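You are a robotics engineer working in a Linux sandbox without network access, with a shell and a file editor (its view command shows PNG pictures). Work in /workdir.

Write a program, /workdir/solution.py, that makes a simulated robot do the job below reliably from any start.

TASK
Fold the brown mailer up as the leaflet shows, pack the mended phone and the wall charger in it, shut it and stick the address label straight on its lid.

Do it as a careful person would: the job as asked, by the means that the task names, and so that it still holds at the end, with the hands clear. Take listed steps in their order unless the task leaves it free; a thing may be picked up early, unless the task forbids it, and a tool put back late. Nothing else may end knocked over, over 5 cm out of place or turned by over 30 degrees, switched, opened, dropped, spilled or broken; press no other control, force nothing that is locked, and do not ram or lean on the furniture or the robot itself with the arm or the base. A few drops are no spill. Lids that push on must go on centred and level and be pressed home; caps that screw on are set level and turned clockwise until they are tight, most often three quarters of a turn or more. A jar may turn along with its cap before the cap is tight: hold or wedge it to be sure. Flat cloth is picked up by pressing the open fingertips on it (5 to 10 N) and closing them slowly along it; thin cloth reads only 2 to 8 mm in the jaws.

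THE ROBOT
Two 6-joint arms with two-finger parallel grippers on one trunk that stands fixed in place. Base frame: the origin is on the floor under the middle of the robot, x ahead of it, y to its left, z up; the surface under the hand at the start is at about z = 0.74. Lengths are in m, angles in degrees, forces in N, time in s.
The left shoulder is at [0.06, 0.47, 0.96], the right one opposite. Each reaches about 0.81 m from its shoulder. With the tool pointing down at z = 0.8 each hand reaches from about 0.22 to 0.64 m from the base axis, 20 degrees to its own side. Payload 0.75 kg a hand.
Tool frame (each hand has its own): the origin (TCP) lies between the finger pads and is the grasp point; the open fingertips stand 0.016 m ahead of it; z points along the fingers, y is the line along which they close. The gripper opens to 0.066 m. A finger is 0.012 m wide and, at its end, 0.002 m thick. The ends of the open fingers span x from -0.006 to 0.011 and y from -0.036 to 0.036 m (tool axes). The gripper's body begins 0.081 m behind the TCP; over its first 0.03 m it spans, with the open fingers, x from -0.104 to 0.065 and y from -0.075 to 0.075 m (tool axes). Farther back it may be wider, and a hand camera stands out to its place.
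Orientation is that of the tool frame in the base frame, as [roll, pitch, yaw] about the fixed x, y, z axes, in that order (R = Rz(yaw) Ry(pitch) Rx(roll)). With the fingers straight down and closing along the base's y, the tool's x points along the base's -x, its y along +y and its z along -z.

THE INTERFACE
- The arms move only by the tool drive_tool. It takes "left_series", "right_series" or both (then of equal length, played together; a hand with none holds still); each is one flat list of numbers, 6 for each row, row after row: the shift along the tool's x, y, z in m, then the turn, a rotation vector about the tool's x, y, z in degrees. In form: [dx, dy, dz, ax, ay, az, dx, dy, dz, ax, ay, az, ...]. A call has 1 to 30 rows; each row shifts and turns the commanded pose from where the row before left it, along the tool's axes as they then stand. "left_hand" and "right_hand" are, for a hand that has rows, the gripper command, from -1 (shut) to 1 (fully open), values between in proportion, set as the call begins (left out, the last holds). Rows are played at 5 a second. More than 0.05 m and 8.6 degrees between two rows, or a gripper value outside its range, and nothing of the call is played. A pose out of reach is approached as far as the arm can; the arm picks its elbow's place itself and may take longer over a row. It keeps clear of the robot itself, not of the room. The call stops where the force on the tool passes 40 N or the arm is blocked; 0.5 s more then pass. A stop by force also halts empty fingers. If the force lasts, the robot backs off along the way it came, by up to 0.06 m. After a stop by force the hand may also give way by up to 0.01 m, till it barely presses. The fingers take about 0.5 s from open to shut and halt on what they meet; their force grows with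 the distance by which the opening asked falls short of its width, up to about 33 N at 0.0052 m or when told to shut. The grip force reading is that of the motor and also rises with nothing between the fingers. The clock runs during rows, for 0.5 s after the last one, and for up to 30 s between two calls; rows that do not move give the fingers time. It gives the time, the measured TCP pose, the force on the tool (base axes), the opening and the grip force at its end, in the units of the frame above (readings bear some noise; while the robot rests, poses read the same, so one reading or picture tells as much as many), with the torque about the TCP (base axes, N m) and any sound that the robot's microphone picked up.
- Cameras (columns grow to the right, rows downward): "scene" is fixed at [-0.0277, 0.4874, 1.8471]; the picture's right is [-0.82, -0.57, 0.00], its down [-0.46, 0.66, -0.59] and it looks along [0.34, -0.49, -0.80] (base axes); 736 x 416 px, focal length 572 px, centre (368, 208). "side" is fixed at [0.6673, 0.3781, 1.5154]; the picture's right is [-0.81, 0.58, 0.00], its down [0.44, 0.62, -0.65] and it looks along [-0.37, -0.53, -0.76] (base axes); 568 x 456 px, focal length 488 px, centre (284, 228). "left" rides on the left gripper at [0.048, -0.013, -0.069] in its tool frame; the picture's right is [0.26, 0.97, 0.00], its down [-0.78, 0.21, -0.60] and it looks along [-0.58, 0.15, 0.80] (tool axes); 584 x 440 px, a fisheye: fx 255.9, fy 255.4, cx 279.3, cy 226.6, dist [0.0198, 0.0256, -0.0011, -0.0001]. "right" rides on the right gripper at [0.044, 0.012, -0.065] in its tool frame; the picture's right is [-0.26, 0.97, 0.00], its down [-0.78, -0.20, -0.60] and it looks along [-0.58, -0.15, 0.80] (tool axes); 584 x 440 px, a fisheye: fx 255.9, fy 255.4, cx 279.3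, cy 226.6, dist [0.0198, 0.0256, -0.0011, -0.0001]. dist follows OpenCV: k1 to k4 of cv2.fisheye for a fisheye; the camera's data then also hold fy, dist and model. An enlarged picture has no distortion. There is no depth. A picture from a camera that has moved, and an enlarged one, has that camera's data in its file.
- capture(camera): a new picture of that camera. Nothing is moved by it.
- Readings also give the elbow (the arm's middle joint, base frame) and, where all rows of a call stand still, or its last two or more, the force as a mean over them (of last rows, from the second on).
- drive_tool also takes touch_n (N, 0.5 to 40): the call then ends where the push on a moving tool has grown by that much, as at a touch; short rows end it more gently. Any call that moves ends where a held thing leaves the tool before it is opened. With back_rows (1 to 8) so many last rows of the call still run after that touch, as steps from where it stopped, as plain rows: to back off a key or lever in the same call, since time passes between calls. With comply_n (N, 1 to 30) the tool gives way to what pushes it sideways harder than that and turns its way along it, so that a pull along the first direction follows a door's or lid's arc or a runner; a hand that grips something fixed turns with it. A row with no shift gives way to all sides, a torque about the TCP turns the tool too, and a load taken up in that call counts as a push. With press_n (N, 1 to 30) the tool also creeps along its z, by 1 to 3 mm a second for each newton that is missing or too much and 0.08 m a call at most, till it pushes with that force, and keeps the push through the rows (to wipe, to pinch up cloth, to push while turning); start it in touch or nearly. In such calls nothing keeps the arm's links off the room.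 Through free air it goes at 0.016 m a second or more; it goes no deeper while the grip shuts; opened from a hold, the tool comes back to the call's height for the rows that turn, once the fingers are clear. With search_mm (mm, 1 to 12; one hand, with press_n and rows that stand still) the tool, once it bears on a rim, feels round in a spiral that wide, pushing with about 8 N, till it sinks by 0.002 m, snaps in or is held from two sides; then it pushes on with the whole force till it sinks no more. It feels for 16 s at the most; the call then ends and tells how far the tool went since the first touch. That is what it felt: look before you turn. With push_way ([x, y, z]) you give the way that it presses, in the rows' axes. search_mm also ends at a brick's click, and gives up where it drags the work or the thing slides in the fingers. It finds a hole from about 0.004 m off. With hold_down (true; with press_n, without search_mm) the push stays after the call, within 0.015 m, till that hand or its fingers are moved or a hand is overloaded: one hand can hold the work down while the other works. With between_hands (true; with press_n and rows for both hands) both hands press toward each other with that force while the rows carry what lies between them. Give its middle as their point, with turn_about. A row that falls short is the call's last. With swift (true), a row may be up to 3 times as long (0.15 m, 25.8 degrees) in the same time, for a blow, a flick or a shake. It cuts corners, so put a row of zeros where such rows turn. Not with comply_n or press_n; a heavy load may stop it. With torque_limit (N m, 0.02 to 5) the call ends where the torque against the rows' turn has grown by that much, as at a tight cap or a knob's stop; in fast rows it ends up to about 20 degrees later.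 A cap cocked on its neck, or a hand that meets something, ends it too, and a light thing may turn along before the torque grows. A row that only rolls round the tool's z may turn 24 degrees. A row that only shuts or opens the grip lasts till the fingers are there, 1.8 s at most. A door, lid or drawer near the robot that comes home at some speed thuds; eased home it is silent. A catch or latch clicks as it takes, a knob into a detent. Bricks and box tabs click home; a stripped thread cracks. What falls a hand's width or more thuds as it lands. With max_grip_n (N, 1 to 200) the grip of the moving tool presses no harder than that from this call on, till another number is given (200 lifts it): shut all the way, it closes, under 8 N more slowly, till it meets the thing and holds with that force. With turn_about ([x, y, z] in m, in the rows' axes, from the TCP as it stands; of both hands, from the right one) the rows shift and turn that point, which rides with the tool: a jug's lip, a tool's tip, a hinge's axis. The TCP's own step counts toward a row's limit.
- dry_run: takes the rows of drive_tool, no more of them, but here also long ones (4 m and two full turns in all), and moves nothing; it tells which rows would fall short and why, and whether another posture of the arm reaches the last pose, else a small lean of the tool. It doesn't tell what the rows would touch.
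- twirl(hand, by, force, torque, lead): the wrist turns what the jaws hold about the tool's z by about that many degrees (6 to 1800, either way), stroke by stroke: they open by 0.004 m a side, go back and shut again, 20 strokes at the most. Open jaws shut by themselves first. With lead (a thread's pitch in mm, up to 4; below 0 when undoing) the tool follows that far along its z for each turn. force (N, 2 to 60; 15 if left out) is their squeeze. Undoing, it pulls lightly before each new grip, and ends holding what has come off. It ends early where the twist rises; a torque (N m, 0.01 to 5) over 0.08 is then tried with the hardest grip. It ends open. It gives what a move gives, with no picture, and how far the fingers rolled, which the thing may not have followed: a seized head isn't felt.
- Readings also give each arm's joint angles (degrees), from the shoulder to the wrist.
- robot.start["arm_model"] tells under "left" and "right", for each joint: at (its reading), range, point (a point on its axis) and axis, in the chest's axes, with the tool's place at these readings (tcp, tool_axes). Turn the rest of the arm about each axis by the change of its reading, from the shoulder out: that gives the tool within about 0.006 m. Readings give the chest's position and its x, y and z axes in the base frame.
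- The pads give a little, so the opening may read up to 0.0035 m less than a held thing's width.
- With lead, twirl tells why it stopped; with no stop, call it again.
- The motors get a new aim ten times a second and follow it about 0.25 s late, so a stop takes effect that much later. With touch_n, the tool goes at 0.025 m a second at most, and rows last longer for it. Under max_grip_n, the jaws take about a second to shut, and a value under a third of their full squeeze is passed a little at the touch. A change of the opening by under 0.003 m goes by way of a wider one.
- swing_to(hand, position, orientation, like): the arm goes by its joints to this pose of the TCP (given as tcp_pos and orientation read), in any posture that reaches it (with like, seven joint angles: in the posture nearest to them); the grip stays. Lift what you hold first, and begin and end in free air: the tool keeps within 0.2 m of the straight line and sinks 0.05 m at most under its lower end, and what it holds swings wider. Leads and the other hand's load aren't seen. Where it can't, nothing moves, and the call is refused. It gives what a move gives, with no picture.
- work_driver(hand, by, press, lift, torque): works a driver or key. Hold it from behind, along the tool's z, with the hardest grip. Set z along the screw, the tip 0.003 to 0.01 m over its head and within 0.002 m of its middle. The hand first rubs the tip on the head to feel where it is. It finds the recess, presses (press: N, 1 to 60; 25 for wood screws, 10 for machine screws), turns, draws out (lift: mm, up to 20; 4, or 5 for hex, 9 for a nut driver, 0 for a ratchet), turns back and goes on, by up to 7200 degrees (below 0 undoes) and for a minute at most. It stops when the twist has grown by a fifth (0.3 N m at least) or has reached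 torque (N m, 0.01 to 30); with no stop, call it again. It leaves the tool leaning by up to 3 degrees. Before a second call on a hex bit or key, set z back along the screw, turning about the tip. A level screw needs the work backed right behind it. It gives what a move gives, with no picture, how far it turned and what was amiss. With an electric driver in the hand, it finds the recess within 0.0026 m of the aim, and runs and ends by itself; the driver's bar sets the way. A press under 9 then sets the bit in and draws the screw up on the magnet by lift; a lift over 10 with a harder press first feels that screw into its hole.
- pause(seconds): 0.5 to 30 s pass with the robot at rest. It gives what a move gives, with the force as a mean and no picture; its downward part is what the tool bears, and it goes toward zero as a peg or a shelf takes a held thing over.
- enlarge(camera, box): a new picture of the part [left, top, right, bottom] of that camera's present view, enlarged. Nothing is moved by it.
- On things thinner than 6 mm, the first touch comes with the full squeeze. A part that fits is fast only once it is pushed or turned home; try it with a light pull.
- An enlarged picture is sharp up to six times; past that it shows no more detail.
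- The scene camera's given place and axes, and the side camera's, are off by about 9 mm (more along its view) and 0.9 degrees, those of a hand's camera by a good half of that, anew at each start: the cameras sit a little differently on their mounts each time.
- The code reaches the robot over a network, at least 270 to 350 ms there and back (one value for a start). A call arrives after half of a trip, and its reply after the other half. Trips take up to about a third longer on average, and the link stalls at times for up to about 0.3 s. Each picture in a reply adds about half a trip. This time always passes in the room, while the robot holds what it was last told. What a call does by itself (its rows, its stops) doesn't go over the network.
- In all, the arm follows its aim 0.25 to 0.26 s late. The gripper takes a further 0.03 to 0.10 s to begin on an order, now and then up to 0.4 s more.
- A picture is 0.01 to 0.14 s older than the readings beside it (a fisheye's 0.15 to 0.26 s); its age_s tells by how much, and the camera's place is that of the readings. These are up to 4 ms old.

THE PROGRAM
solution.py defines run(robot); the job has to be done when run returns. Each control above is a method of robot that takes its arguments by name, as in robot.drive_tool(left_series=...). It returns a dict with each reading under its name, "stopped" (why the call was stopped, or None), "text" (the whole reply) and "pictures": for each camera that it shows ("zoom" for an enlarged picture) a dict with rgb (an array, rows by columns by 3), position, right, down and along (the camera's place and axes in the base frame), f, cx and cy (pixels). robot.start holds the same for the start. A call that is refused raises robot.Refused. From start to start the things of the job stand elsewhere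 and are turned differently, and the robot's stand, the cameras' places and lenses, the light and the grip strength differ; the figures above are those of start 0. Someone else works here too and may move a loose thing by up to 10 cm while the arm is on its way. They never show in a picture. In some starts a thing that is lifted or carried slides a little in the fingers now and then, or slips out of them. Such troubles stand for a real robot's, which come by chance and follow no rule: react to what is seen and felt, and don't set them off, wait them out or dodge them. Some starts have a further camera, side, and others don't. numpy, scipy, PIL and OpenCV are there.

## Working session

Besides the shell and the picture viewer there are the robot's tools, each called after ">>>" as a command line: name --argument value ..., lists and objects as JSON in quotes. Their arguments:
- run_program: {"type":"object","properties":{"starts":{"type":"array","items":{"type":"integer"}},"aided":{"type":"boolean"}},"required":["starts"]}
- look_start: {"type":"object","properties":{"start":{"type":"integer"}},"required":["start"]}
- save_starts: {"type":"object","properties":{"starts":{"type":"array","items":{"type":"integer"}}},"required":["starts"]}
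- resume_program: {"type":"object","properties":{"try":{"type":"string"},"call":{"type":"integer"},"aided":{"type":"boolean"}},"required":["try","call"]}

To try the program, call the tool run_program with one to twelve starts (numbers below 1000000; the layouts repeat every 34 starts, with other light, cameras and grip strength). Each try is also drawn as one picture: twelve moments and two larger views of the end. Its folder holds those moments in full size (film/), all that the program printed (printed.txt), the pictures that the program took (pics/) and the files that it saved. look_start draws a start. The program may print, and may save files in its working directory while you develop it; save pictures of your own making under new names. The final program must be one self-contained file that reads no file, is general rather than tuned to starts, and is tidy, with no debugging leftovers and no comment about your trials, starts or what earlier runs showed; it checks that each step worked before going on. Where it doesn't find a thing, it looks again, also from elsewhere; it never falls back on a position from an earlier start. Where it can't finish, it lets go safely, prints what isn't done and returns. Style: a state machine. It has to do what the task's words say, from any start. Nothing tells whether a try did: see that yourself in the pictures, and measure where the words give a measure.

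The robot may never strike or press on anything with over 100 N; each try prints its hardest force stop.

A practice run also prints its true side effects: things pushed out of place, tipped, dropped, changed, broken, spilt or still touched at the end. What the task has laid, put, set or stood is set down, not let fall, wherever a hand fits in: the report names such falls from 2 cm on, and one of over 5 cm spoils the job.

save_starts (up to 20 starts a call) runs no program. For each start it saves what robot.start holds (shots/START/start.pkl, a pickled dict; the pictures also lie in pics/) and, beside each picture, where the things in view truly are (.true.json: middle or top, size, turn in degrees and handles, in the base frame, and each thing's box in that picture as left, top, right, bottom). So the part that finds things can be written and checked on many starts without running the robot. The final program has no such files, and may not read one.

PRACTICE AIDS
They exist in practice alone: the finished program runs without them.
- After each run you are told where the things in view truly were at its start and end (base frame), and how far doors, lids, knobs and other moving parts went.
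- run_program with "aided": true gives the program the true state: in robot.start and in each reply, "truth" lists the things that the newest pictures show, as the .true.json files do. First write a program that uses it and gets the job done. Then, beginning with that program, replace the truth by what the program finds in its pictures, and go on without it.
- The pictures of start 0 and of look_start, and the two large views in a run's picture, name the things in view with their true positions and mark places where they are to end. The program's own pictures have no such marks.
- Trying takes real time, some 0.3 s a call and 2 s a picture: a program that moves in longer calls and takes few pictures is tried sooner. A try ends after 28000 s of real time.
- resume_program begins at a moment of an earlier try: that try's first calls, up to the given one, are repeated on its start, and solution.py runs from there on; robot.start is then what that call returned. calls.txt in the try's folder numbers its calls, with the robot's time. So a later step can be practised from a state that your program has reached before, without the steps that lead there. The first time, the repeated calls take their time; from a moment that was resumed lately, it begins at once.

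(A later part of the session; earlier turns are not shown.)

>>> run_program --starts '[3,9,25,1,5,7,24,30]' --aided true

```text
start 3: the program ran to its end; ended at 1169 s after 612 calls; force stops 0; side effects: none; picture: runs/084_start3/film.png
truly, at the start (base frame, m): brown mailer middle [0.228, 0.034, 0.741], turned -93.0 degrees; mended phone middle [0.292, -0.219, 0.748], turned -177.0 degrees; brown mailer inside top [0.232, 0.034, 0.743], turned -93.0 degrees; wall charger middle [0.46, -0.187, 0.749], turned -36.0 degrees; address label middle [0.344, 0.391, 0.815], turned -109.0 degrees; brown mailer left back ear middle [0.313, 0.138, 0.741], turned to 0.0 degrees (shut 90.0, open 0.0); brown mailer left lid wing middle [0.394, 0.125, 0.741], turned to 0.0 degrees (shut 90.0, open 0.0); brown mailer back wall middle [0.309, 0.03, 0.741], turned to -0.0 degrees (shut 90.0, open 0.0); brown mailer left outer wall middle [0.234, 0.152, 0.741], turned to -0.0 degrees (shut 90.0, open 0.0); brown mailer left wall top middle [0.236, 0.185, 0.741], turned to -0.0 degrees (shut 90.0, open 0.0); brown mailer right back ear middle [0.303, -0.077, 0.741], turned to 0.0 degrees (shut 90.0, open 0.0); brown mailer lid middle [0.389, 0.027, 0.741], turned to -0.0 degrees (shut 90.0, open 0.0); brown mailer right lid wing middle [0.384, -0.072, 0.741], turned to 0.0 degrees (shut 90.0, open 0.0); brown mailer left inner wall middle [0.237, 0.217, 0.741], turned to -0.0 degrees (shut 90.0, open 0.0); brown mailer right outer wall middle [0.223, -0.084, 0.741], turned to -0.0 degrees (shut 90.0, open 0.0); brown mailer right wall top middle [0.221, -0.116, 0.741], turned to -0.0 degrees (shut 90.0, open 0.0)
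truly, at the end (base frame, m): brown mailer middle [0.401, -0.022, 0.741], turned -84.0 degrees; mended phone middle [0.29, -0.233, 0.748], turned 172.0 degrees; brown mailer inside top [0.405, -0.022, 0.743], turned -84.0 degrees; wall charger middle [0.549, -0.207, 0.749], turned -120.0 degrees; address label middle [0.344, 0.391, 0.815], turned -109.0 degrees; brown mailer right lid wing middle [0.431, -0.118, 0.842], turned to 3.7 degrees (shut 90.0, open 0.0); label feeder middle [0.388, 0.376, 0.777], turned -109.0 degrees; brown mailer right inner wall middle [0.421, -0.204, 0.742], turned to -0.0 degrees (shut 90.0, open 0.0); brown mailer right front ear middle [0.353, -0.135, 0.769], turned to -12.7 degrees (shut 90.0, open 0.0); brown mailer right wall top middle [0.417, -0.172, 0.742], turned to 0.4 degrees (shut 90.0, open 0.0); brown mailer right outer wall middle [0.414, -0.14, 0.742], turned to 0.2 degrees (shut 90.0, open 0.0); brown mailer tuck flap middle [0.383, -0.024, 0.908], turned to -1.3 degrees (shut 90.0, open 0.0); brown mailer left lid wing middle [0.41, 0.078, 0.843], turned to 1.2 degrees (shut 90.0, open 0.0); brown mailer right back ear middle [0.469, -0.121, 0.77], turned to -21.0 degrees (shut 90.0, open 0.0); brown mailer left inner wall middle [0.381, 0.16, 0.742], turned to 0.6 degrees (shut 90.0, open 0.0); brown mailer lid middle [0.421, -0.02, 0.843], turned to 26.8 degrees (shut 90.0, open 0.0)
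truly, parts that move: brown mailer left back ear turns from 90 (shut) to 0 (open) degrees: 0 at the start, -46.5 to 0.1 on the way, -20.7 at the end; brown mailer left lid wing turns from 90 (shut) to 0 (open) degrees: 0 at the start, 0 to 13.6 on the way, 1.2 at the end; brown mailer back wall turns from 90 (shut) to 0 (open) degrees: -0 at the start, -0 to 153.9 on the way, 94.5 at the end; brown mailer left outer wall turns from 90 (shut) to 0 (open) degrees: -0 at the start, -1.5 to 5.7 on the way, 0.4 at the end; brown mailer left wall top turns from 90 (shut) to 0 (open) degrees: -0 at the start, -1.2 to 1.2 on the way, -0.5 at the end; brown mailer right back ear turns from 90 (shut) to 0 (open) degrees: 0 at the start, -46.5 to 9.3 on the way, -21 at the end; brown mailer lid turns from 90 (shut) to 0 (open) degrees: -0 at the start, -7.1 to 48 on the way, 26.8 at the end; brown mailer right lid wing turns from 90 (shut) to 0 (open) degrees: 0 at the start, 0 to 15.2 on the way, 3.7 at the end

start 9: the program did not end by itself; ended at 102 s after 58 calls; force stops 0; side effects: none; picture: runs/084_start9/film.png
truly, at the start (base frame, m): brown mailer middle [0.317, -0.05, 0.741], turned -101.0 degrees; mended phone middle [0.291, -0.351, 0.748], turned 130.0 degrees; brown mailer inside top [0.321, -0.051, 0.743], turned -101.0 degrees; wall charger middle [0.452, -0.292, 0.749], turned 128.0 degrees; address label middle [0.407, 0.222, 0.815], turned -101.0 degrees; brown mailer left front ear middle [0.26, 0.071, 0.741], turned to -0.0 degrees (shut 90.0, open 0.0); brown mailer left outer wall middle [0.34, 0.066, 0.741], turned to -0.0 degrees (shut 90.0, open 0.0); brown mailer front wall middle [0.238, -0.035, 0.741], turned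 to 0.0 degrees (shut 90.0, open 0.0); brown mailer left wall top middle [0.347, 0.098, 0.741], turned to -0.0 degrees (shut 90.0, open 0.0); brown mailer left inner wall middle [0.353, 0.129, 0.741], turned to -0.0 degrees (shut 90.0, open 0.0); brown mailer right inner wall middle [0.282, -0.23, 0.741], turned to -0.0 degrees (shut 90.0, open 0.0); brown mailer left back ear middle [0.416, 0.04, 0.741], turned to 0.0 degrees (shut 90.0, open 0.0); brown mailer back wall middle [0.397, -0.066, 0.741], turned to -0.0 degrees (shut 90.0, open 0.0); brown mailer right back ear middle [0.374, -0.171, 0.741], turned to 0.0 degrees (shut 90.0, open 0.0); brown mailer right lid wing middle [0.456, -0.178, 0.741], turned to 0.0 degrees (shut 90.0, open 0.0); brown mailer right wall top middle [0.288, -0.198, 0.741], turned to -0.0 degrees (shut 90.0, open 0.0)
truly, at the end (base frame, m): brown mailer middle [0.317, -0.05, 0.741], turned -101.0 degrees; mended phone middle [0.291, -0.351, 0.748], turned 130.0 degrees; brown mailer inside top [0.321, -0.051, 0.743], turned -101.0 degrees; wall charger middle [0.452, -0.292, 0.749], turned 128.0 degrees; address label middle [0.407, 0.222, 0.815], turned -101.0 degrees; label feeder middle [0.452, 0.213, 0.777], turned -101.0 degrees; brown mailer left inner wall middle [0.353, 0.129, 0.741], turned to -0.0 degrees (shut 90.0, open 0.0); brown mailer left wall top middle [0.347, 0.098, 0.741], turned to -0.0 degrees (shut 90.0, open 0.0); brown mailer right inner wall middle [0.282, -0.23, 0.741], turned to -0.0 degrees (shut 90.0, open 0.0); brown mailer left outer wall middle [0.34, 0.066, 0.741], turned to -0.0 degrees (shut 90.0, open 0.0); brown mailer right back ear middle [0.374, -0.171, 0.741], turned to 0.0 degrees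 (shut 90.0, open 0.0); brown mailer right wall top middle [0.288, -0.198, 0.741], turned to -0.0 degrees (shut 90.0, open 0.0); brown mailer right lid wing middle [0.456, -0.178, 0.741], turned to 0.0 degrees (shut 90.0, open 0.0); brown mailer left back ear middle [0.416, 0.04, 0.741], turned to 0.0 degrees (shut 90.0, open 0.0); brown mailer right outer wall middle [0.294, -0.166, 0.741], turned to -0.0 degrees (shut 90.0, open 0.0); brown mailer left front ear middle [0.26, 0.071, 0.741], turned to -0.0 degrees (shut 90.0, open 0.0)
truly, parts that move: brown mailer left front ear turns from 90 (shut) to 0 (open) degrees: -0 at the start, -0 to -0 on the way, -0 at the end; brown mailer left outer wall turns from 90 (shut) to 0 (open) degrees: -0 at the start, -0 to -0 on the way, -0 at the end; brown mailer front wall turns from 90 (shut) to 0 (open) degrees: 0 at the start, 0 to 0 on the way, 0 at the end; brown mailer left wall top turns from 90 (shut) to 0 (open) degrees: -0 at the start, -0 to -0 on the way, -0 at the end; brown mailer left inner wall turns from 90 (shut) to 0 (open) degrees: -0 at the start, -0 to -0 on the way, -0 at the end; brown mailer right inner wall turns from 90 (shut) to 0 (open) degrees: -0 at the start, -0 to -0 on the way, -0 at the end; brown mailer left back ear turns from 90 (shut) to 0 (open) degrees: 0 at the start, 0 to 0 on the way, 0 at the end; brown mailer back wall turns from 90 (shut) to 0 (open) degrees: -0 at the start, -0 to -0 on the way, -0 at the end

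start 25: the program ran to its end; ended at 447 s after 231 calls; force stops 0; side effects: none; picture: runs/084_start25/film.png
truly, at the start (base frame, m): brown mailer middle [0.326, 0.076, 0.741], turned -74.0 degrees; mended phone middle [0.239, -0.21, 0.748], turned -55.0 degrees; brown mailer inside top [0.33, 0.077, 0.743], turned -74.0 degrees; wall charger middle [0.514, -0.084, 0.749], turned -16.0 degrees; address label middle [0.391, 0.346, 0.815], turned -95.0 degrees; brown mailer right wall top middle [0.368, -0.069, 0.741], turned to -0.0 degrees (shut 90.0, open 0.0); brown mailer right inner wall middle [0.377, -0.1, 0.741], turned to -0.0 degrees (shut 90.0, open 0.0); brown mailer right outer wall middle [0.359, -0.038, 0.741], turned to -0.0 degrees (shut 90.0, open 0.0); brown mailer right front ear middle [0.28, -0.05, 0.741], turned to -0.0 degrees (shut 90.0, open 0.0); brown mailer right back ear middle [0.432, -0.005, 0.741], turned to 0.0 degrees (shut 90.0, open 0.0); label feeder middle [0.437, 0.342, 0.777], turned -95.0 degrees; brown mailer front wall middle [0.248, 0.053, 0.741], turned to 0.0 degrees (shut 90.0, open 0.0); brown mailer left back ear middle [0.372, 0.201, 0.742], turned to 0.0 degrees (shut 90.0, open 0.0); brown mailer left lid wing middle [0.452, 0.215, 0.742], turned to 0.0 degrees (shut 90.0, open 0.0); brown mailer left wall top middle [0.283, 0.22, 0.742], turned to -0.0 degrees (shut 90.0, open 0.0); brown mailer left inner wall middle [0.274, 0.251, 0.742], turned to -0.0 degrees (shut 90.0, open 0.0)
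truly, at the end (base frame, m): brown mailer middle [0.315, 0.001, 0.742], turned -71.0 degrees; mended phone middle [0.521, -0.281, 0.748], turned -179.0 degrees; brown mailer inside top [0.318, 0.002, 0.743], turned -71.0 degrees; wall charger middle [0.317, -0.286, 0.749], turned -150.0 degrees; address label middle [0.391, 0.346, 0.815], turned -95.0 degrees; brown mailer right inner wall middle [0.374, -0.172, 0.743], turned to 0.7 degrees (shut 90.0, open 0.0); label feeder middle [0.437, 0.342, 0.777], turned -95.0 degrees; brown mailer right wall top middle [0.364, -0.142, 0.742], turned to 0.8 degrees (shut 90.0, open 0.0); brown mailer left lid wing middle [0.435, 0.146, 0.742], turned to 1.3 degrees (shut 90.0, open 0.0); brown mailer left back ear middle [0.355, 0.128, 0.742], turned to 1.4 degrees (shut 90.0, open 0.0); brown mailer right outer wall middle [0.353, -0.111, 0.742], turned to 0.4 degrees (shut 90.0, open 0.0); brown mailer right front ear middle [0.276, -0.126, 0.75], turned to 0.0 degrees (shut 90.0, open 0.0); brown mailer left inner wall middle [0.256, 0.174, 0.743], turned to -0.0 degrees (shut 90.0, open 0.0); brown mailer left wall top middle [0.266, 0.144, 0.742], turned to 0.2 degrees (shut 90.0, open 0.0); brown mailer left outer wall middle [0.276, 0.113, 0.742], turned to 0.6 degrees (shut 90.0, open 0.0); brown mailer right back ear middle [0.425, -0.075, 0.742], turned to 0.1 degrees (shut 90.0, open 0.0)
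truly, parts that move: brown mailer right wall top turns from 90 (shut) to 0 (open) degrees: -0 at the start, -0 to 2 on the way, 0.8 at the end; brown mailer right inner wall turns from 90 (shut) to 0 (open) degrees: -0 at the start, -0 to 0.7 on the way, 0.7 at the end; brown mailer right outer wall turns from 90 (shut) to 0 (open) degrees: -0 at the start, -2.7 to 0.9 on the way, 0.4 at the end; brown mailer right front ear turns from 90 (shut) to 0 (open) degrees: -0 at the start, -2.8 to 0.2 on the way, 0 at the end; brown mailer right back ear turns from 90 (shut) to 0 (open) degrees: 0 at the start, 0 to 0.1 on the way, 0.1 at the end; brown mailer front wall turns from 90 (shut) to 0 (open) degrees: 0 at the start, 0 to 42.5 on the way, 18.3 at the end; brown mailer left back ear turns from 90 (shut) to 0 (open) degrees: 0 at the start, 0 to 1.4 on the way, 1.4 at the end; brown mailer left lid wing turns from 90 (shut) to 0 (open) degrees: 0 at the start, 0 to 1.3 on the way, 1.3 at the end

start 1: the program ran to its end; ended at 896 s after 482 calls; force stops 0; side effects: none; picture: runs/084_start1/film.png
truly, at the start (base frame, m): brown mailer middle [0.284, -0.06, 0.741], turned -121.0 degrees; mended phone middle [0.5, -0.343, 0.748], turned -34.0 degrees; brown mailer inside top [0.287, -0.062, 0.743], turned -121.0 degrees; wall charger middle [0.548, -0.237, 0.749], turned 43.0 degrees; address label middle [0.437, 0.163, 0.815], turned -104.0 degrees; brown mailer left outer wall middle [0.344, 0.042, 0.741], turned to 0.0 degrees (shut 90.0, open 0.0); brown mailer left wall top middle [0.361, 0.07, 0.741], turned to -0.0 degrees (shut 90.0, open 0.0); brown mailer left back ear middle [0.407, -0.008, 0.741], turned to 0.0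 degrees (shut 90.0, open 0.0); brown mailer left inner wall middle [0.378, 0.097, 0.741], turned to -0.0 degrees (shut 90.0, open 0.0); brown mailer left front ear middle [0.271, 0.073, 0.741], turned to -0.0 degrees (shut 90.0, open 0.0); label feeder middle [0.482, 0.152, 0.777], turned -104.0 degrees; brown mailer back wall middle [0.353, -0.101, 0.741], turned to 0.0 degrees (shut 90.0, open 0.0); brown mailer front wall middle [0.215, -0.018, 0.741], turned to -0.0 degrees (shut 90.0, open 0.0); brown mailer left lid wing middle [0.472, -0.058, 0.741], turned to 0.0 degrees (shut 90.0, open 0.0); brown mailer lid middle [0.422, -0.142, 0.741], turned to -0.0 degrees (shut 90.0, open 0.0); brown mailer right lid wing middle [0.371, -0.227, 0.741], turned to 0.0 degrees (shut 90.0, open 0.0)
truly, at the end (base frame, m): brown mailer middle [0.264, 0.024, 0.741], turned -88.0 degrees; mended phone middle [0.5, -0.343, 0.748], turned -34.0 degrees; brown mailer inside top [0.268, 0.024, 0.743], turned -88.0 degrees; wall charger middle [0.548, -0.237, 0.749], turned 43.0 degrees; address label middle [0.437, 0.163, 0.815], turned -104.0 degrees; brown mailer right lid wing middle [0.317, -0.073, 0.851], turned to 1.5 degrees (shut 90.0, open 0.0); brown mailer left lid wing middle [0.312, 0.124, 0.851], turned to -0.6 degrees (shut 90.0, open 0.0); boot logger middle [0.465, 0.369, 0.788], turned -90.0 degrees; brown mailer right back ear middle [0.327, -0.08, 0.77], turned to -21.7 degrees (shut 90.0, open 0.0); brown mailer left back ear middle [0.32, 0.131, 0.77], turned to -21.7 degrees (shut 90.0, open 0.0); label feeder middle [0.482, 0.153, 0.777], turned -104.0 degrees; brown mailer right inner wall middle [0.27, -0.159, 0.743], turned to 0.3 degrees (shut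 90.0, open 0.0); brown mailer tuck flap middle [0.313, 0.025, 0.926], turned to -0.7 degrees (shut 90.0, open 0.0); brown mailer right wall top middle [0.269, -0.127, 0.742], turned to 0.5 degrees (shut 90.0, open 0.0); brown mailer left inner wall middle [0.258, 0.206, 0.742], turned to 0.5 degrees (shut 90.0, open 0.0); brown mailer left wall top middle [0.259, 0.174, 0.742], turned to -0.3 degrees (shut 90.0, open 0.0)
truly, parts that move: brown mailer left outer wall turns from 90 (shut) to 0 (open) degrees: 0 at the start, -0.9 to 3.1 on the way, 0.2 at the end; brown mailer left wall top turns from 90 (shut) to 0 (open) degrees: -0 at the start, -0.8 to 3 on the way, -0.3 at the end; brown mailer left back ear turns from 90 (shut) to 0 (open) degrees: 0 at the start, -44.4 to 1.1 on the way, -21.7 at the end; brown mailer left inner wall turns from 90 (shut) to 0 (open) degrees: -0 at the start, -0 to 1.1 on the way, 0.5 at the end; brown mailer left front ear turns from 90 (shut) to 0 (open) degrees: -0 at the start, -30.2 to -0 on the way, -13 at the end; brown mailer back wall turns from 90 (shut) to 0 (open) degrees: 0 at the start, 0 to 153.2 on the way, 89.7 at the end; brown mailer front wall turns from 90 (shut) to 0 (open) degrees: -0 at the start, -0 to 147.9 on the way, 82.7 at the end; brown mailer left lid wing turns from 90 (shut) to 0 (open) degrees: 0 at the start, -0.6 to 0.9 on the way, -0.6 at the end

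start 5: the program ran to its end; ended at 1868 s after 1028 calls; force stops 0; side effects: none; picture: runs/084_start5/film.png
truly, at the start (base frame, m): brown mailer middle [0.341, 0.058, 0.741], turned -97.0 degrees; mended phone middle [0.395, -0.243, 0.748], turned -25.0 degrees; brown mailer inside top [0.345, 0.057, 0.743], turned -97.0 degrees; wall charger middle [0.519, -0.161, 0.749], turned 23.0 degrees; address label middle [0.522, 0.232, 0.815], turned -72.0 degrees; brown mailer right inner wall middle [0.319, -0.124, 0.741], turned to -0.0 degrees (shut 90.0, open 0.0); brown mailer right wall top middle [0.323, -0.092, 0.741], turned to -0.0 degrees (shut 90.0, open 0.0); brown mailer right back ear middle [0.407, -0.059, 0.741], turned to 0.0 degrees (shut 90.0, open 0.0); brown mailer right lid wing middle [0.489, -0.06, 0.741], turned to 0.0 degrees (shut 90.0, open 0.0); brown mailer left outer wall middle [0.355, 0.175, 0.741], turned to -0.0 degrees (shut 90.0, open 0.0); brown mailer right outer wall middle [0.327, -0.06, 0.741], turned to -0.0 degrees (shut 90.0, open 0.0); brown mailer left front ear middle [0.275, 0.174, 0.741], turned to -0.0 degrees (shut 90.0, open 0.0); brown mailer left wall top middle [0.359, 0.207, 0.741], turned to -0.0 degrees (shut 90.0, open 0.0); brown mailer front wall middle [0.261, 0.067, 0.741], turned to 0.0 degrees (shut 90.0, open 0.0); brown mailer left back ear middle [0.433, 0.155, 0.741], turned to 0.0 degrees (shut 90.0, open 0.0); brown mailer left inner wall middle [0.363, 0.239, 0.741], turned to -0.0 degrees (shut 90.0, open 0.0)
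truly, at the end (base frame, m): brown mailer middle [0.393, -0.002, 0.741], turned -90.0 degrees; mended phone middle [0.394, -0.004, 0.751], turned -90.0 degrees; brown mailer inside top [0.397, -0.002, 0.743], turned -90.0 degrees; wall charger middle [0.396, 0.005, 0.768], turned 90.0 degrees; address label middle [0.393, -0.018, 0.8], turned -90.0 degrees; brown mailer right wall top middle [0.392, -0.087, 0.801], turned to 90.4 degrees (shut 90.0, open 0.0); brown mailer left wall top middle [0.393, 0.083, 0.8], turned to 90.8 degrees (shut 90.0, open 0.0); brown mailer right outer wall middle [0.392, -0.091, 0.771], turned to 89.5 degrees (shut 90.0, open 0.0); brown mailer left outer wall middle [0.393, 0.086, 0.771], turned to 89.5 degrees (shut 90.0, open 0.0); brown mailer right front ear middle [0.363, -0.087, 0.77], turned to 89.4 degrees (shut 90.0, open 0.0); brown mailer left front ear middle [0.364, 0.083, 0.77], turned to 89.4 degrees (shut 90.0, open 0.0); brown mailer right inner wall middle [0.392, -0.083, 0.772], turned to 88.9 degrees (shut 90.0, open 0.0); brown mailer right lid wing middle [0.396, -0.078, 0.777], turned to 93.3 degrees (shut 90.0, open 0.0); brown mailer left inner wall middle [0.393, 0.079, 0.772], turned to 88.5 degrees (shut 90.0, open 0.0); brown mailer left lid wing middle [0.397, 0.073, 0.777], turned to 94.0 degrees (shut 90.0, open 0.0); brown mailer right back ear middle [0.422, -0.087, 0.77], turned to 89.4 degrees (shut 90.0, open 0.0)
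truly, parts that move: brown mailer right inner wall turns from 90 (shut) to 0 (open) degrees: -0 at the start, -0 to 110.4 on the way, 88.9 at the end; brown mailer right wall top turns from 90 (shut) to 0 (open) degrees: -0 at the start, -0 to 99.7 on the way, 90.4 at the end; brown mailer right back ear turns from 90 (shut) to 0 (open) degrees: 0 at the start, -48.9 to 166 on the way, 89.4 at the end; brown mailer right lid wing turns from 90 (shut) to 0 (open) degrees: 0 at the start, 0 to 172 on the way, 93.3 at the end; brown mailer left outer wall turns from 90 (shut) to 0 (open) degrees: -0 at the start, -2.1 to 90.5 on the way, 89.5 at the end; brown mailer right outer wall turns from 90 (shut) to 0 (open) degrees: -0 at the start, -0 to 90.5 on the way, 89.5 at the end; brown mailer left front ear turns from 90 (shut) to 0 (open) degrees: -0 at the start, -26.6 to 151.2 on the way, 89.4 at the end; brown mailer left wall top turns from 90 (shut) to 0 (open) degrees: -0 at the start, -1.1 to 99.5 on the way, 90.8 at the end

start 7: the program did not end by itself; ended at 104 s after 64 calls; force stops 0; side effects: none; picture: runs/084_start7/film.png
truly, at the start (base frame, m): brown mailer middle [0.352, -0.017, 0.741], turned -78.0 degrees; mended phone middle [0.341, -0.314, 0.748], turned -42.0 degrees; brown mailer inside top [0.356, -0.016, 0.743], turned -78.0 degrees; wall charger middle [0.603, -0.201, 0.749], turned -128.0 degrees; address label middle [0.427, 0.257, 0.815], turned -67.0 degrees; brown mailer left outer wall middle [0.327, 0.099, 0.741], turned to -0.0 degrees (shut 90.0, open 0.0); brown mailer left wall top middle [0.32, 0.131, 0.741], turned to -0.0 degrees (shut 90.0, open 0.0); brown mailer left back ear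 middle [0.407, 0.105, 0.741], turned to 0.0 degrees (shut 90.0, open 0.0); brown mailer left inner wall middle [0.313, 0.162, 0.741], turned to -0.0 degrees (shut 90.0, open 0.0); brown mailer left front ear middle [0.251, 0.071, 0.741], turned to -0.0 degrees (shut 90.0, open 0.0); brown mailer back wall middle [0.431, 0.001, 0.741], turned to -0.0 degrees (shut 90.0, open 0.0); brown mailer front wall middle [0.273, -0.034, 0.741], turned to 0.0 degrees (shut 90.0, open 0.0); brown mailer left lid wing middle [0.488, 0.114, 0.741], turned to 0.0 degrees (shut 90.0, open 0.0); brown mailer lid middle [0.509, 0.018, 0.741], turned to -0.0 degrees (shut 90.0, open 0.0); label feeder middle [0.469, 0.275, 0.777], turned -67.0 degrees; brown mailer right front ear middle [0.297, -0.139, 0.741], turned to -0.0 degrees (shut 90.0, open 0.0)
truly, at the end (base frame, m): brown mailer middle [0.352, -0.017, 0.741], turned -78.0 degrees; mended phone middle [0.341, -0.314, 0.748], turned -42.0 degrees; brown mailer inside top [0.356, -0.016, 0.743], turned -78.0 degrees; wall charger middle [0.603, -0.201, 0.749], turned -128.0 degrees; address label middle [0.427, 0.257, 0.815], turned -67.0 degrees; label feeder middle [0.469, 0.275, 0.777], turned -67.0 degrees; brown mailer right inner wall middle [0.391, -0.195, 0.741], turned to -0.0 degrees (shut 90.0, open 0.0); brown mailer right wall top middle [0.384, -0.164, 0.741], turned to -0.0 degrees (shut 90.0, open 0.0); brown mailer left inner wall middle [0.313, 0.162, 0.741], turned to -0.0 degrees (shut 90.0, open 0.0); brown mailer right outer wall middle [0.377, -0.132, 0.741], turned to -0.0 degrees (shut 90.0, open 0.0); brown mailer left wall top middle [0.32, 0.131, 0.741], turned to -0.0 degrees (shut 90.0, open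 0.0); brown mailer right front ear middle [0.297, -0.139, 0.741], turned to -0.0 degrees (shut 90.0, open 0.0); brown mailer left back ear middle [0.407, 0.105, 0.741], turned to 0.0 degrees (shut 90.0, open 0.0); brown mailer left outer wall middle [0.327, 0.099, 0.741], turned to -0.0 degrees (shut 90.0, open 0.0); brown mailer right back ear middle [0.453, -0.104, 0.741], turned to 0.0 degrees (shut 90.0, open 0.0); brown mailer left lid wing middle [0.488, 0.114, 0.741], turned to 0.0 degrees (shut 90.0, open 0.0)
truly, parts that move: brown mailer left outer wall turns from 90 (shut) to 0 (open) degrees: -0 at the start, -0 to -0 on the way, -0 at the end; brown mailer left wall top turns from 90 (shut) to 0 (open) degrees: -0 at the start, -0 to -0 on the way, -0 at the end; brown mailer left back ear turns from 90 (shut) to 0 (open) degrees: 0 at the start, 0 to 0 on the way, 0 at the end; brown mailer left inner wall turns from 90 (shut) to 0 (open) degrees: -0 at the start, -0 to -0 on the way, -0 at the end; brown mailer left front ear turns from 90 (shut) to 0 (open) degrees: -0 at the start, -0 to -0 on the way, -0 at the end; brown mailer back wall turns from 90 (shut) to 0 (open) degrees: -0 at the start, -0 to -0 on the way, -0 at the end; brown mailer front wall turns from 90 (shut) to 0 (open) degrees: 0 at the start, 0 to 0 on the way, 0 at the end; brown mailer left lid wing turns from 90 (shut) to 0 (open) degrees: 0 at the start, 0 to 0 on the way, 0 at the end

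start 24: the program ran to its end; ended at 1846 s after 965 calls; force stops 0; side effects: none; picture: runs/084_start24/film.png
truly, at the start (base frame, m): brown mailer middle [0.369, 0.116, 0.741], turned -75.0 degrees; mended phone middle [0.517, -0.171, 0.748], turned 97.0 degrees; brown mailer inside top [0.373, 0.117, 0.743], turned -75.0 degrees; wall charger middle [0.604, -0.118, 0.749], turned -90.0 degrees; address label middle [0.603, 0.337, 0.815], turned -87.0 degrees; brown mailer left back ear middle [0.418, 0.24, 0.741], turned to 0.0 degrees (shut 90.0, open 0.0); brown mailer left wall top middle [0.33, 0.261, 0.741], turned to -0.0 degrees (shut 90.0, open 0.0); brown mailer left outer wall middle [0.339, 0.229, 0.741], turned to -0.0 degrees (shut 90.0, open 0.0); brown mailer left inner wall middle [0.322, 0.292, 0.741], turned to -0.0 degrees (shut 90.0, open 0.0); brown mailer left lid wing middle [0.499, 0.252, 0.741], turned to 0.0 degrees (shut 90.0, open 0.0); brown mailer right front ear middle [0.32, -0.009, 0.741], turned to -0.0 degrees (shut 90.0, open 0.0); brown mailer right wall top middle [0.409, -0.03, 0.741], turned to -0.0 degrees (shut 90.0, open 0.0); brown mailer right inner wall middle [0.417, -0.061, 0.741], turned to -0.0 degrees (shut 90.0, open 0.0); brown mailer right outer wall middle [0.4, 0.002, 0.741], turned to -0.0 degrees (shut 90.0, open 0.0); brown mailer back wall middle [0.448, 0.137, 0.741], turned to -0.0 degrees (shut 90.0, open 0.0); brown mailer left front ear middle [0.265, 0.199, 0.741], turned to -0.0 degrees (shut 90.0, open 0.0)
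truly, at the end (base frame, m): brown mailer middle [0.341, 0.056, 0.741], turned -72.0 degrees; mended phone middle [0.339, 0.049, 0.751], turned 109.0 degrees; brown mailer inside top [0.345, 0.057, 0.743], turned -72.0 degrees; wall charger middle [0.343, 0.043, 0.768], turned -72.0 degrees; address label middle [0.603, 0.337, 0.815], turned -87.0 degrees; brown mailer right lid wing middle [0.363, -0.016, 0.819], turned to 95.2 degrees (shut 90.0, open 0.0); brown mailer right wall top middle [0.367, -0.025, 0.8], turned to 94.0 degrees (shut 90.0, open 0.0); brown mailer left lid wing middle [0.316, 0.128, 0.818], turned to 91.1 degrees (shut 90.0, open 0.0); brown mailer left wall top middle [0.314, 0.137, 0.801], turned to 89.3 degrees (shut 90.0, open 0.0); brown mailer right outer wall middle [0.368, -0.028, 0.771], turned to 89.6 degrees (shut 90.0, open 0.0); brown mailer right front ear middle [0.34, -0.034, 0.769], turned to 89.5 degrees (shut 90.0, open 0.0); brown mailer left back ear middle [0.342, 0.146, 0.769], turned to 89.5 degrees (shut 90.0, open 0.0); brown mailer right inner wall middle [0.366, -0.021, 0.771], turned to 85.3 degrees (shut 90.0, open 0.0); brown mailer left outer wall middle [0.313, 0.14, 0.771], turned to 89.5 degrees (shut 90.0, open 0.0); brown mailer right back ear middle [0.394, -0.016, 0.769], turned to 89.5 degrees (shut 90.0, open 0.0); brown mailer left inner wall middle [0.316, 0.133, 0.772], turned to 90.0 degrees (shut 90.0, open 0.0)
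truly, parts that move: brown mailer left back ear turns from 90 (shut) to 0 (open) degrees: 0 at the start, -56.5 to 172 on the way, 89.5 at the end; brown mailer left wall top turns from 90 (shut) to 0 (open) degrees: -0 at the start, -1.2 to 99.2 on the way, 89.3 at the end; brown mailer left outer wall turns from 90 (shut) to 0 (open) degrees: -0 at the start, -1.6 to 90.4 on the way, 89.5 at the end; brown mailer left inner wall turns from 90 (shut) to 0 (open) degrees: -0 at the start, -0 to 107.9 on the way, 90 at the end; brown mailer left lid wing turns from 90 (shut) to 0 (open) degrees: 0 at the start, 0 to 172 on the way, 91.1 at the end; brown mailer right front ear turns from 90 (shut) to 0 (open) degrees: -0 at the start, -30.7 to 151 on the way, 89.5 at the end; brown mailer right wall top turns from 90 (shut) to 0 (open) degrees: -0 at the start, -0 to 98.9 on the way, 94 at the end; brown mailer right inner wall turns from 90 (shut) to 0 (open) degrees: -0 at the start, -0 to 109.8 on the way, 85.3 at the end

start 30: the program ran to its end; ended at 1524 s after 797 calls; force stops 0; side effects: none; picture: runs/084_start30/film.png
truly, at the start (base frame, m): brown mailer middle [0.334, 0.017, 0.741], turned -121.0 degrees; mended phone middle [0.229, -0.25, 0.748], turned -76.0 degrees; brown mailer inside top [0.337, 0.014, 0.743], turned -121.0 degrees; wall charger middle [0.5, -0.245, 0.749], turned 91.0 degrees; address label middle [0.373, 0.344, 0.815], turned -89.0 degrees; brown mailer left front ear middle [0.321, 0.15, 0.741], turned to -0.0 degrees (shut 90.0, open 0.0); brown mailer left outer wall middle [0.395, 0.117, 0.741], turned to -0.0 degrees (shut 90.0, open 0.0); brown mailer left wall top middle [0.412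, 0.145, 0.741], turned to -0.0 degrees (shut 90.0, open 0.0); brown mailer front wall middle [0.265, 0.058, 0.741], turned to 0.0 degrees (shut 90.0, open 0.0); brown mailer left inner wall middle [0.428, 0.173, 0.741], turned to -0.0 degrees (shut 90.0, open 0.0); brown mailer right back ear middle [0.346, -0.117, 0.741], turned to 0.0 degrees (shut 90.0, open 0.0); brown mailer left back ear middle [0.457, 0.067, 0.741], turned to 0.0 degrees (shut 90.0, open 0.0); brown mailer right outer wall middle [0.272, -0.084, 0.741], turned to -0.0 degrees (shut 90.0, open 0.0); brown mailer right wall top middle [0.255, -0.112, 0.741], turned to -0.0 degrees (shut 90.0, open 0.0); brown mailer back wall middle [0.403, -0.026, 0.741], turned to -0.0 degrees (shut 90.0, open 0.0); brown mailer right inner wall middle [0.239, -0.14, 0.741], turned to -0.0 degrees (shut 90.0, open 0.0)
truly, at the end (base frame, m): brown mailer middle [0.39, -0.041, 0.741], turned -88.0 degrees; mended phone middle [0.598, -0.284, 0.748], turned 179.0 degrees; brown mailer inside top [0.394, -0.041, 0.743], turned -88.0 degrees; wall charger middle [0.5, -0.245, 0.749], turned 91.0 degrees; address label middle [0.373, 0.344, 0.815], turned -89.0 degrees; brown mailer left lid wing middle [0.45, 0.06, 0.849], turned to 8.8 degrees (shut 90.0, open 0.0); brown mailer right lid wing middle [0.459, -0.137, 0.849], turned to 1.0 degrees (shut 90.0, open 0.0); brown mailer right wall top middle [0.392, -0.126, 0.801], turned to 90.3 degrees (shut 90.0, open 0.0); brown mailer left wall top middle [0.387, 0.044, 0.801], turned to 90.2 degrees (shut 90.0, open 0.0); brown mailer right outer wall middle [0.393, -0.129, 0.771], turned to 89.5 degrees (shut 90.0, open 0.0); brown mailer right front ear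 middle [0.363, -0.127, 0.77], turned to 89.4 degrees (shut 90.0, open 0.0); brown mailer left outer wall middle [0.387, 0.048, 0.771], turned to 89.5 degrees (shut 90.0, open 0.0); brown mailer right inner wall middle [0.392, -0.122, 0.772], turned to 89.0 degrees (shut 90.0, open 0.0); brown mailer left inner wall middle [0.387, 0.041, 0.772], turned to 89.1 degrees (shut 90.0, open 0.0); brown mailer left front ear middle [0.358, 0.043, 0.77], turned to 89.4 degrees (shut 90.0, open 0.0); brown mailer left back ear middle [0.416, 0.045, 0.77], turned to 89.4 degrees (shut 90.0, open 0.0)
truly, parts that move: brown mailer left front ear turns from 90 (shut) to 0 (open) degrees: -0 at the start, -22.8 to 152.7 on the way, 89.4 at the end; brown mailer left outer wall turns from 90 (shut) to 0 (open) degrees: -0 at the start, -0.9 to 90.4 on the way, 89.5 at the end; brown mailer left wall top turns from 90 (shut) to 0 (open) degrees: -0 at the start, -0.9 to 99.5 on the way, 90.2 at the end; brown mailer front wall turns from 90 (shut) to 0 (open) degrees: 0 at the start, 0 to 145.2 on the way, 89.4 at the end; brown mailer left inner wall turns from 90 (shut) to 0 (open) degrees: -0 at the start, -0 to 108.1 on the way, 89.1 at the end; brown mailer right back ear turns from 90 (shut) to 0 (open) degrees: 0 at the start, -59.9 to 164.3 on the way, 89.4 at the end; brown mailer left back ear turns from 90 (shut) to 0 (open) degrees: 0 at the start, -59.9 to 171.1 on the way, 89.4 at the end; brown mailer right outer wall turns from 90 (shut) to 0 (open) degrees: -0 at the start, -1.4 to 90.4 on the way, 89.5 at the end
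```

```bash
cd /workdir; for k in 9 7; do ls runs/084_start$k; cat runs/084_start$k/printed.txt | tail; tail -4 runs/084_start$k/calls.txt | cut -c1-200; cat runs/084_start$k/out.txt; done; cat runs/084_start25/out.txt | cut -c1-220
```

```text
calls.txt
film
film.png
pics
printed.txt
solution.py
55 97.3 s drive_tool
56 97.6 s capture
57 101.4 s drive_tool
58 101.8 s capture
calls.txt
film
film.png
pics
printed.txt
solution.py
61 99.2 s drive_tool
62 99.6 s capture
63 103.2 s drive_tool
64 103.6 s capture
== #0 t0 survey
cal 11 ['scene', 'side'] [-1.7 -0.3 -0.3]
  #60 find2 phone [ 236.6 -208.8  -55.6] c0.63 err(0,-1,-8,0.2)
  #60 find3 charger [502.8 -82.7 -16.2] c0.53 err(9,-0,-9,-0.1)
  #60 find4 label [390.1 344.7 -95.6] c0.74 err(-1,1,0,0.2)
== #60 t102 clear_table
  #63 find5 charger [503.2 -79.7 -15. ] c0.55 err(9,-3,-9,-1.4)
aside charger [ 0.3 -0.3 30. ] 0.10692751056336326 0.00631330581381917
  #69 find6 charger [502.8 -83.2 -16.2] c0.54 err(9,0,-9,-0.1)
== #83 t178 clear_table
== #83 t178 crease_front
  #87 look7 b0.96 front>0/0.9
  #91 find8 phone [ 235.2 -208.6  -55.6] c0.67 err(1,-0,-8,0.2)
fetch phone [ 235.2 -208.6  -55.6] [36. 12.  0.] 16
== #98 t205 crease_front
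  #102 look9 b0.96 front>0/0.9
  #106 find10 phone [ 271.9 -200.5  -48.7] c0.61 err(1,0,-8,0.3)
aside phone [   0.5   -0.3 -180. ] 0.08410130230355892 0.006492422342300415
  #111 find11 phone [ 273.4 -199.2  -49.3] c0.78 err(1,-2,-8,0.9)
== #125 t263 crease_front
  #129 look12 b0.96 front>0/0.9
room right [312.5  -0.  -70. ] 0
  #147 look15 b0.98 mv(-6,8,-2)
  #166 find18 charger [ 320.3 -280.5 -148.7] c0.37 err(9,1,-9,-1.6)
  #166 find19 charger [ 324.6 -277.7 -149.9] c0.37 err(14,2,-9,-0.4)
aside charger [   0.5   -0.2 -180. ] 0.004280319069932015 0.010410118848085403
room right [312.5  -0.  -70. ] 0
 #209 landed r 99,-83,0 e(1,-0,0) g62.7/1 
 #211 squeezed r 99,-82,-1 e(1,0,-0) g51.7/26 
 #212 turned r 99,-82,3 e(1,-3,-3) g51.4/26 front=10
 #213 turned r 100,-79,11 e(2,-2,-2) g51.1/25 front=26
 #214 turned r 100,-74,18 e(2,-2,-2) g51.0/25 Rfear=-3 front=42
 #217 rocked r 154,-73,29 e(12,3,0) g58.2/0 Rfear=0 front=18
  !! [('crease_front', 1947), ('lever', 1975), ('work', 1355)] 
crease_front: the right hand cannot reach [ 0.3 -0.1  0.8]
  #225 look26 b0.98 front>18
== #231 t443 end {'Rtop': 1, 'Rinner': 1, 'Router': 0, 'Rfear': 0, 'Rbear': 0, 'front': 18, 'Lbear': 1, 'Lwing': 1, 'Ltop': 0, 'Linner': 0, 'Louter': 1, 'Lfear': 0, 'back': 0, 'lid': 0, 'tuck': 0, 'Rwing': 0}cat: runs/084_start9/out.txt: No such file or directory
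cat: runs/084_start7/out.txt: No such file or directory
```

```bash
cd /workdir; for k in 3 1 5 24 30; do echo "=== $k"; grep -n "^==\|!!\|: \|peek\|notice\|BAD\|OFF" runs/084_start$k/out.txt | cut -c1-190 | head -60; done
```

```text
=== 3
1:== #0 t0 survey
6:== #58 t102 clear_table
7:== #58 t102 crease_front
20:== #134 t244 stand_front
29:== #197 t355 stand_front
30:== #197 t355 crease_back
37:  !! [('crease_back', 2017), ('expect', 1934)] back=20 Rbear=1 lid=3 Rwing=1 Router=1 front=89
38:crease_back: the back stands at 20 degrees
40:== #237 t439 crease_back
50:== #315 t579 stand_front
57:== #377 t690 stand_front
58:== #377 t690 stand_back
66:== #449 t824 fold_ears
72:  !! [('fold_ears', 2101), ('steady', 2086), ('hold', 1765)] Lbear=-25 Lwing=5 back=93 Rbear=-21 lid=3
73:fold_ears: the mailer has been moved
75:== #474 t895 fold_ears
84:  #529 look67 b0.87 mv(-18,11,7) front>81 lid>37 BAD{'Rwing': (0, 10)}
86:  #537 look68 b0.82 mv(5,1,-6) front>88 BAD{'Rwing': (0, 12)}
88:  #543 look69 b0.86 BAD{'Rwing': (0, 12)}
93:== #576 t1099 fold_ears
96:  #591 look75 b0.89 mv(-17,10,6) front>82 lid>39 BAD{'Rwing': (0, 11)}
98:  #599 look76 b0.91 mv(3,-2,-4) back>83 lid>47 BAD{'Rwing': (0, 13)}
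=== 1
1:== #0 t0 survey
6:== #56 t98 clear_table
7:== #56 t98 crease_front
21:== #142 t259 stand_front
30:== #207 t370 stand_front
31:== #207 t370 crease_back
40:== #280 t497 stand_front
46:== #336 t590 stand_front
47:== #336 t590 stand_back
54:== #399 t701 fold_ears
57:  #413 look50 b0.74 mv(-12,-2,2) OFF(4,1,-0.4)
58:  !! [('fold_ears', 2101), ('steady', 2086), ('hold', 1765)] box(-4,-2,0,t2) Lbear=-22 back=90 lid=1 Rwing=2 Rbear=-22 Router=3
59:fold_ears: the mailer has been moved
61:== #428 t769 fold_ears
66:  !! [('fold_ears', 2101), ('steady', 2086), ('hold', 1765)] box(-2,1,-0,t1) 
67:fold_ears: the mailer has been moved
71:== #455 t830 fold_ears
77:  !! [('fold_ears', 2101), ('steady', 2086), ('hold', 1765)] box(-2,0,-0) 
78:fold_ears: the mailer has been moved
81:== #482 t892 end {'Louter': 0, 'Ltop': 0, 'Lbear': -22, 'Linner': 0, 'Lfear': -13, 'back': 90, 'front': 83, 'Lwing': -1, 'lid': 1, 'Rwing': 2, 'Rbear': -22, 'tuck': -1, 'Router': 0, 'Rinn
=== 5
1:== #0 t0 survey
6:== #58 t99 clear_table
10:== #80 t176 clear_table
11:== #80 t176 crease_front
21:  #155 STOP stopped in row 3 (left hand): the held thing left the tool; the commanded pose is now the 
35:== #202 t381 stand_front
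43:== #259 t476 stand_front
44:== #259 t476 crease_back
53:== #323 t582 stand_front
59:== #351 t634 stand_front
60:== #351 t634 stand_back
66:== #409 t734 fold_ears
106:== #559 t1020 fold_sides
127:  #648 look72 b0.83 BAD{'Lfear': (82, 89)}
140:== #682 t1248 fold_wings
161:== #733 t1344 fold_tuck
165:== #750 t1384 pack
175:== #830 t1529 shut
186:== #893 t1644 take_label
190:  #916 look103 b0.67 mv(7,4,-0) BAD{'back': (95, 86), 'lid': (88, 96)}
197:== #957 t1744 lay_label
203:== #991 t1810 press_label
206:== #1028 t1861 end {'Rinner': 89, 'Rtop': 90, 'Rbear': 89, 'Rwing': 93, 'Louter': 90, 'Router': 90, 'Lfear': 89, 'Ltop': 91, 'front': 89, 'Lbear': 89, 'Linner': 88, 'Lwing': 94, 'back': 
=== 24
1:== #0 t0 survey
6:== #60 t101 clear_table
10:== #82 t184 clear_table
11:== #82 t184 crease_front
25:== #161 t316 stand_front
33:  !! [('stand_front', 2049), ('expect', 1934)] front=64
34:stand_front: the front stands at 64 degrees
35:== #205 t391 stand_front
42:== #271 t523 stand_front
43:== #271 t523 crease_back
51:== #307 t591 stand_front
57:== #338 t646 stand_front
58:== #338 t646 stand_back
64:== #409 t766 fold_ears
108:== #563 t1074 fold_sides
141:== #671 t1285 fold_wings
164:== #722 t1386 fold_tuck
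169:== #748 t1436 pack
177:== #809 t1558 pack
182:== #843 t1618 shut
190:  #896 STOP stopped in row 2 (right hand): the held thing left the tool; the commanded pose is now the
194:  !! [('shut', 2341), ('expect', 1934)] lid=53 tuck=62
195:shut: the lid stands at 53 degrees
196:  #918 look101 b0.70 Rwing>86 BAD{'Rwing': (86, 95)}
197:  #922 look102 b0.70 BAD{'Rwing': (86, 95)}
198:== #922 t1748 shut
199:  #926 look103 b0.71 lid>53/0.7 tuck>63/0.6 BAD{'Rwing': (86, 95)}
201:  #931 look104 b0.69 mv(-8,1,-2) BAD{'Rwing': (86, 104)}
202:  !! [('shut', 2312), ('make_room', 1658), ('take_hold', 1755)] box(-29,8,5) Rtop=95 Rinner=85 Rwing=114
203:shut: something is in the way of the right hand
204:  #938 look105 b0.67 mv(-30,8,5) BAD{'Rwing': (86, 95)}
205:  #943 look106 b0.69 BAD{'Rwing': (85, 95)}
206:== #943 t1797 shut
207:  #947 look107 b0.68 lid>49/0.6 tuck>63/0.6 BAD{'Rwing': (84, 95)}
209:  #952 look108 b0.67 mv(-7,1,-1) BAD{'Rwing': (84, 104)}
210:  !! [('shut', 2312), ('make_room', 1658), ('take_hold', 1755)] box(-26,12,2) Rwing=106
211:shut: something is in the way of the right hand
212:  #959 look109 b0.66 mv(-27,11,2) BAD{'Rwing': (84, 95)}
213:  #965 look110 b0.71 BAD{'Rwing': (84, 95)}
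214:== #965 t1842 end {'Lbear': 90, 'Ltop': 89, 'Louter': 90, 'Linner': 90, 'Lwing': 91, 'Rfear': 90, 'Rtop': 94, 'Rinner': 85, 'Router': 90, 'back': 91, 'Lfear': 90, 'front': 91, 'lid': 46,
=== 30
1:== #0 t0 survey
6:== #60 t104 clear_table
7:== #60 t104 crease_front
11:== #76 t162 crease_front
16:== #101 t220 crease_front
30:== #181 t359 stand_front
40:== #246 t476 stand_front
41:== #246 t476 crease_back
51:== #311 t592 stand_front
52:== #311 t592 stand_back
60:== #375 t708 fold_ears
64:  #382 look46 b0.75 mv(17,8,3) BAD{'back': (90, 111), 'lid': (0, -29), 'Lwing': (0, -8)}
65:  !! [('fold_ears', 2101), ('steady', 2086), ('hold', 1765)] box(1,-1,0,t1) Rbear=-30 Lbear=-30 back=111 lid=-29 Lwing=-8
66:fold_ears: the mailer has been moved
68:== #393 t756 fold_ears
94:  #510 look64 b0.65 mv(3,-6,0) front>81 lid>-21 OFF(-1,8,0.8) BAD{'front': (81, 90), 'back': (96, 89), 'lid': (-21, -13)}
113:== #564 t1081 fold_sides
117:  #576 look70 b0.89 BAD{'Rfear': (82, 89)}
135:  #645 look77 b0.75 BAD{'Lfear': (79, 89)}
147:== #676 t1289 fold_wings
157:  !! [('fold_wings', 2234), ('expect', 1934)] back=90
158:fold_wings: the left wing stands at 9 degrees
159:== #706 t1347 fold_wings
170:  !! [('fold_wings', 2234), ('expect', 1934)] 
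171:fold_wings: the left wing stands at 9 degrees
172:== #755 t1441 fold_wings
183:  !! [('fold_wings', 2234), ('expect', 1934)] 
184:fold_wings: the left wing stands at 10 degrees
185:== #797 t1520 end {'Lfear': 89, 'Louter': 90, 'Ltop': 90, 'front': 89, 'Linner': 89, 'Rbear': 89, 'Lbear': 89, 'Router': 90, 'Rtop': 90, 'back': 89, 'Rinner': 89, 'Rwing': 1, 'lid': -16,
```

```bash
cd /workdir; free -m; cat /sys/fs/cgroup/memory.max /sys/fs/cgroup/memory.peak /sys/fs/cgroup/memory.events 2>/dev/null; nproc; ls -la --time-style=full-iso runs/084_start9 runs/084_start7 runs/084_start25 | cut -c30-; df -h /workdir | tail -1
```

```text
               total        used        free      shared  buff/cache   available
Mem:            3991         461        3472          13         337        3530
Swap:              0           0           0
2


 4096 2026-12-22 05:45:19.371000442 +0000 .
 4096 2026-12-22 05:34:54.854963319 +0000 ..
 4791 1970-01-01 00:00:00.000000000 +0000 calls.txt
 4096 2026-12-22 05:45:19.291000438 +0000 film
40164 1970-01-01 00:00:00.000000000 +0000 film.png
42584 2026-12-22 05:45:03.754999514 +0000 log.pkl
 1982 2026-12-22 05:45:03.773471660 +0000 out.txt
12288 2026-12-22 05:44:54.610998971 +0000 pics
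    0 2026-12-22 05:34:51.710046103 +0000 printed.txt
91426 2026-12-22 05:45:03.773232879 +0000 snaps.pkl
35399 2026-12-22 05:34:51.174963101 +0000 solution.py



 4096 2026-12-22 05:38:12.066975042 +0000 .
 4096 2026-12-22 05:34:54.854963319 +0000 ..
 1212 1970-01-01 00:00:00.000000000 +0000 calls.txt
 4096 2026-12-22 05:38:11.698975020 +0000 film
00081 1970-01-01 00:00:00.000000000 +0000 film.png
 4096 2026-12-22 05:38:05.386974645 +0000 pics
    0 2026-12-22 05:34:30.970961900 +0000 printed.txt
35399 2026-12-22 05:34:30.426932106 +0000 solution.py



 4096 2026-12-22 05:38:55.638977632 +0000 .
 4096 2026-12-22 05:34:54.854963319 +0000 ..
 1104 1970-01-01 00:00:00.000000000 +0000 calls.txt
 4096 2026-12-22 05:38:54.842977585 +0000 film
58598 1970-01-01 00:00:00.000000000 +0000 film.png
 4096 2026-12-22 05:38:05.390974645 +0000 pics
    0 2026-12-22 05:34:34.369149562 +0000 printed.txt
35399 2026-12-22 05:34:33.840031260 +0000 solution.py
/dev/vda        252G  8.5G   73G  11% /
```

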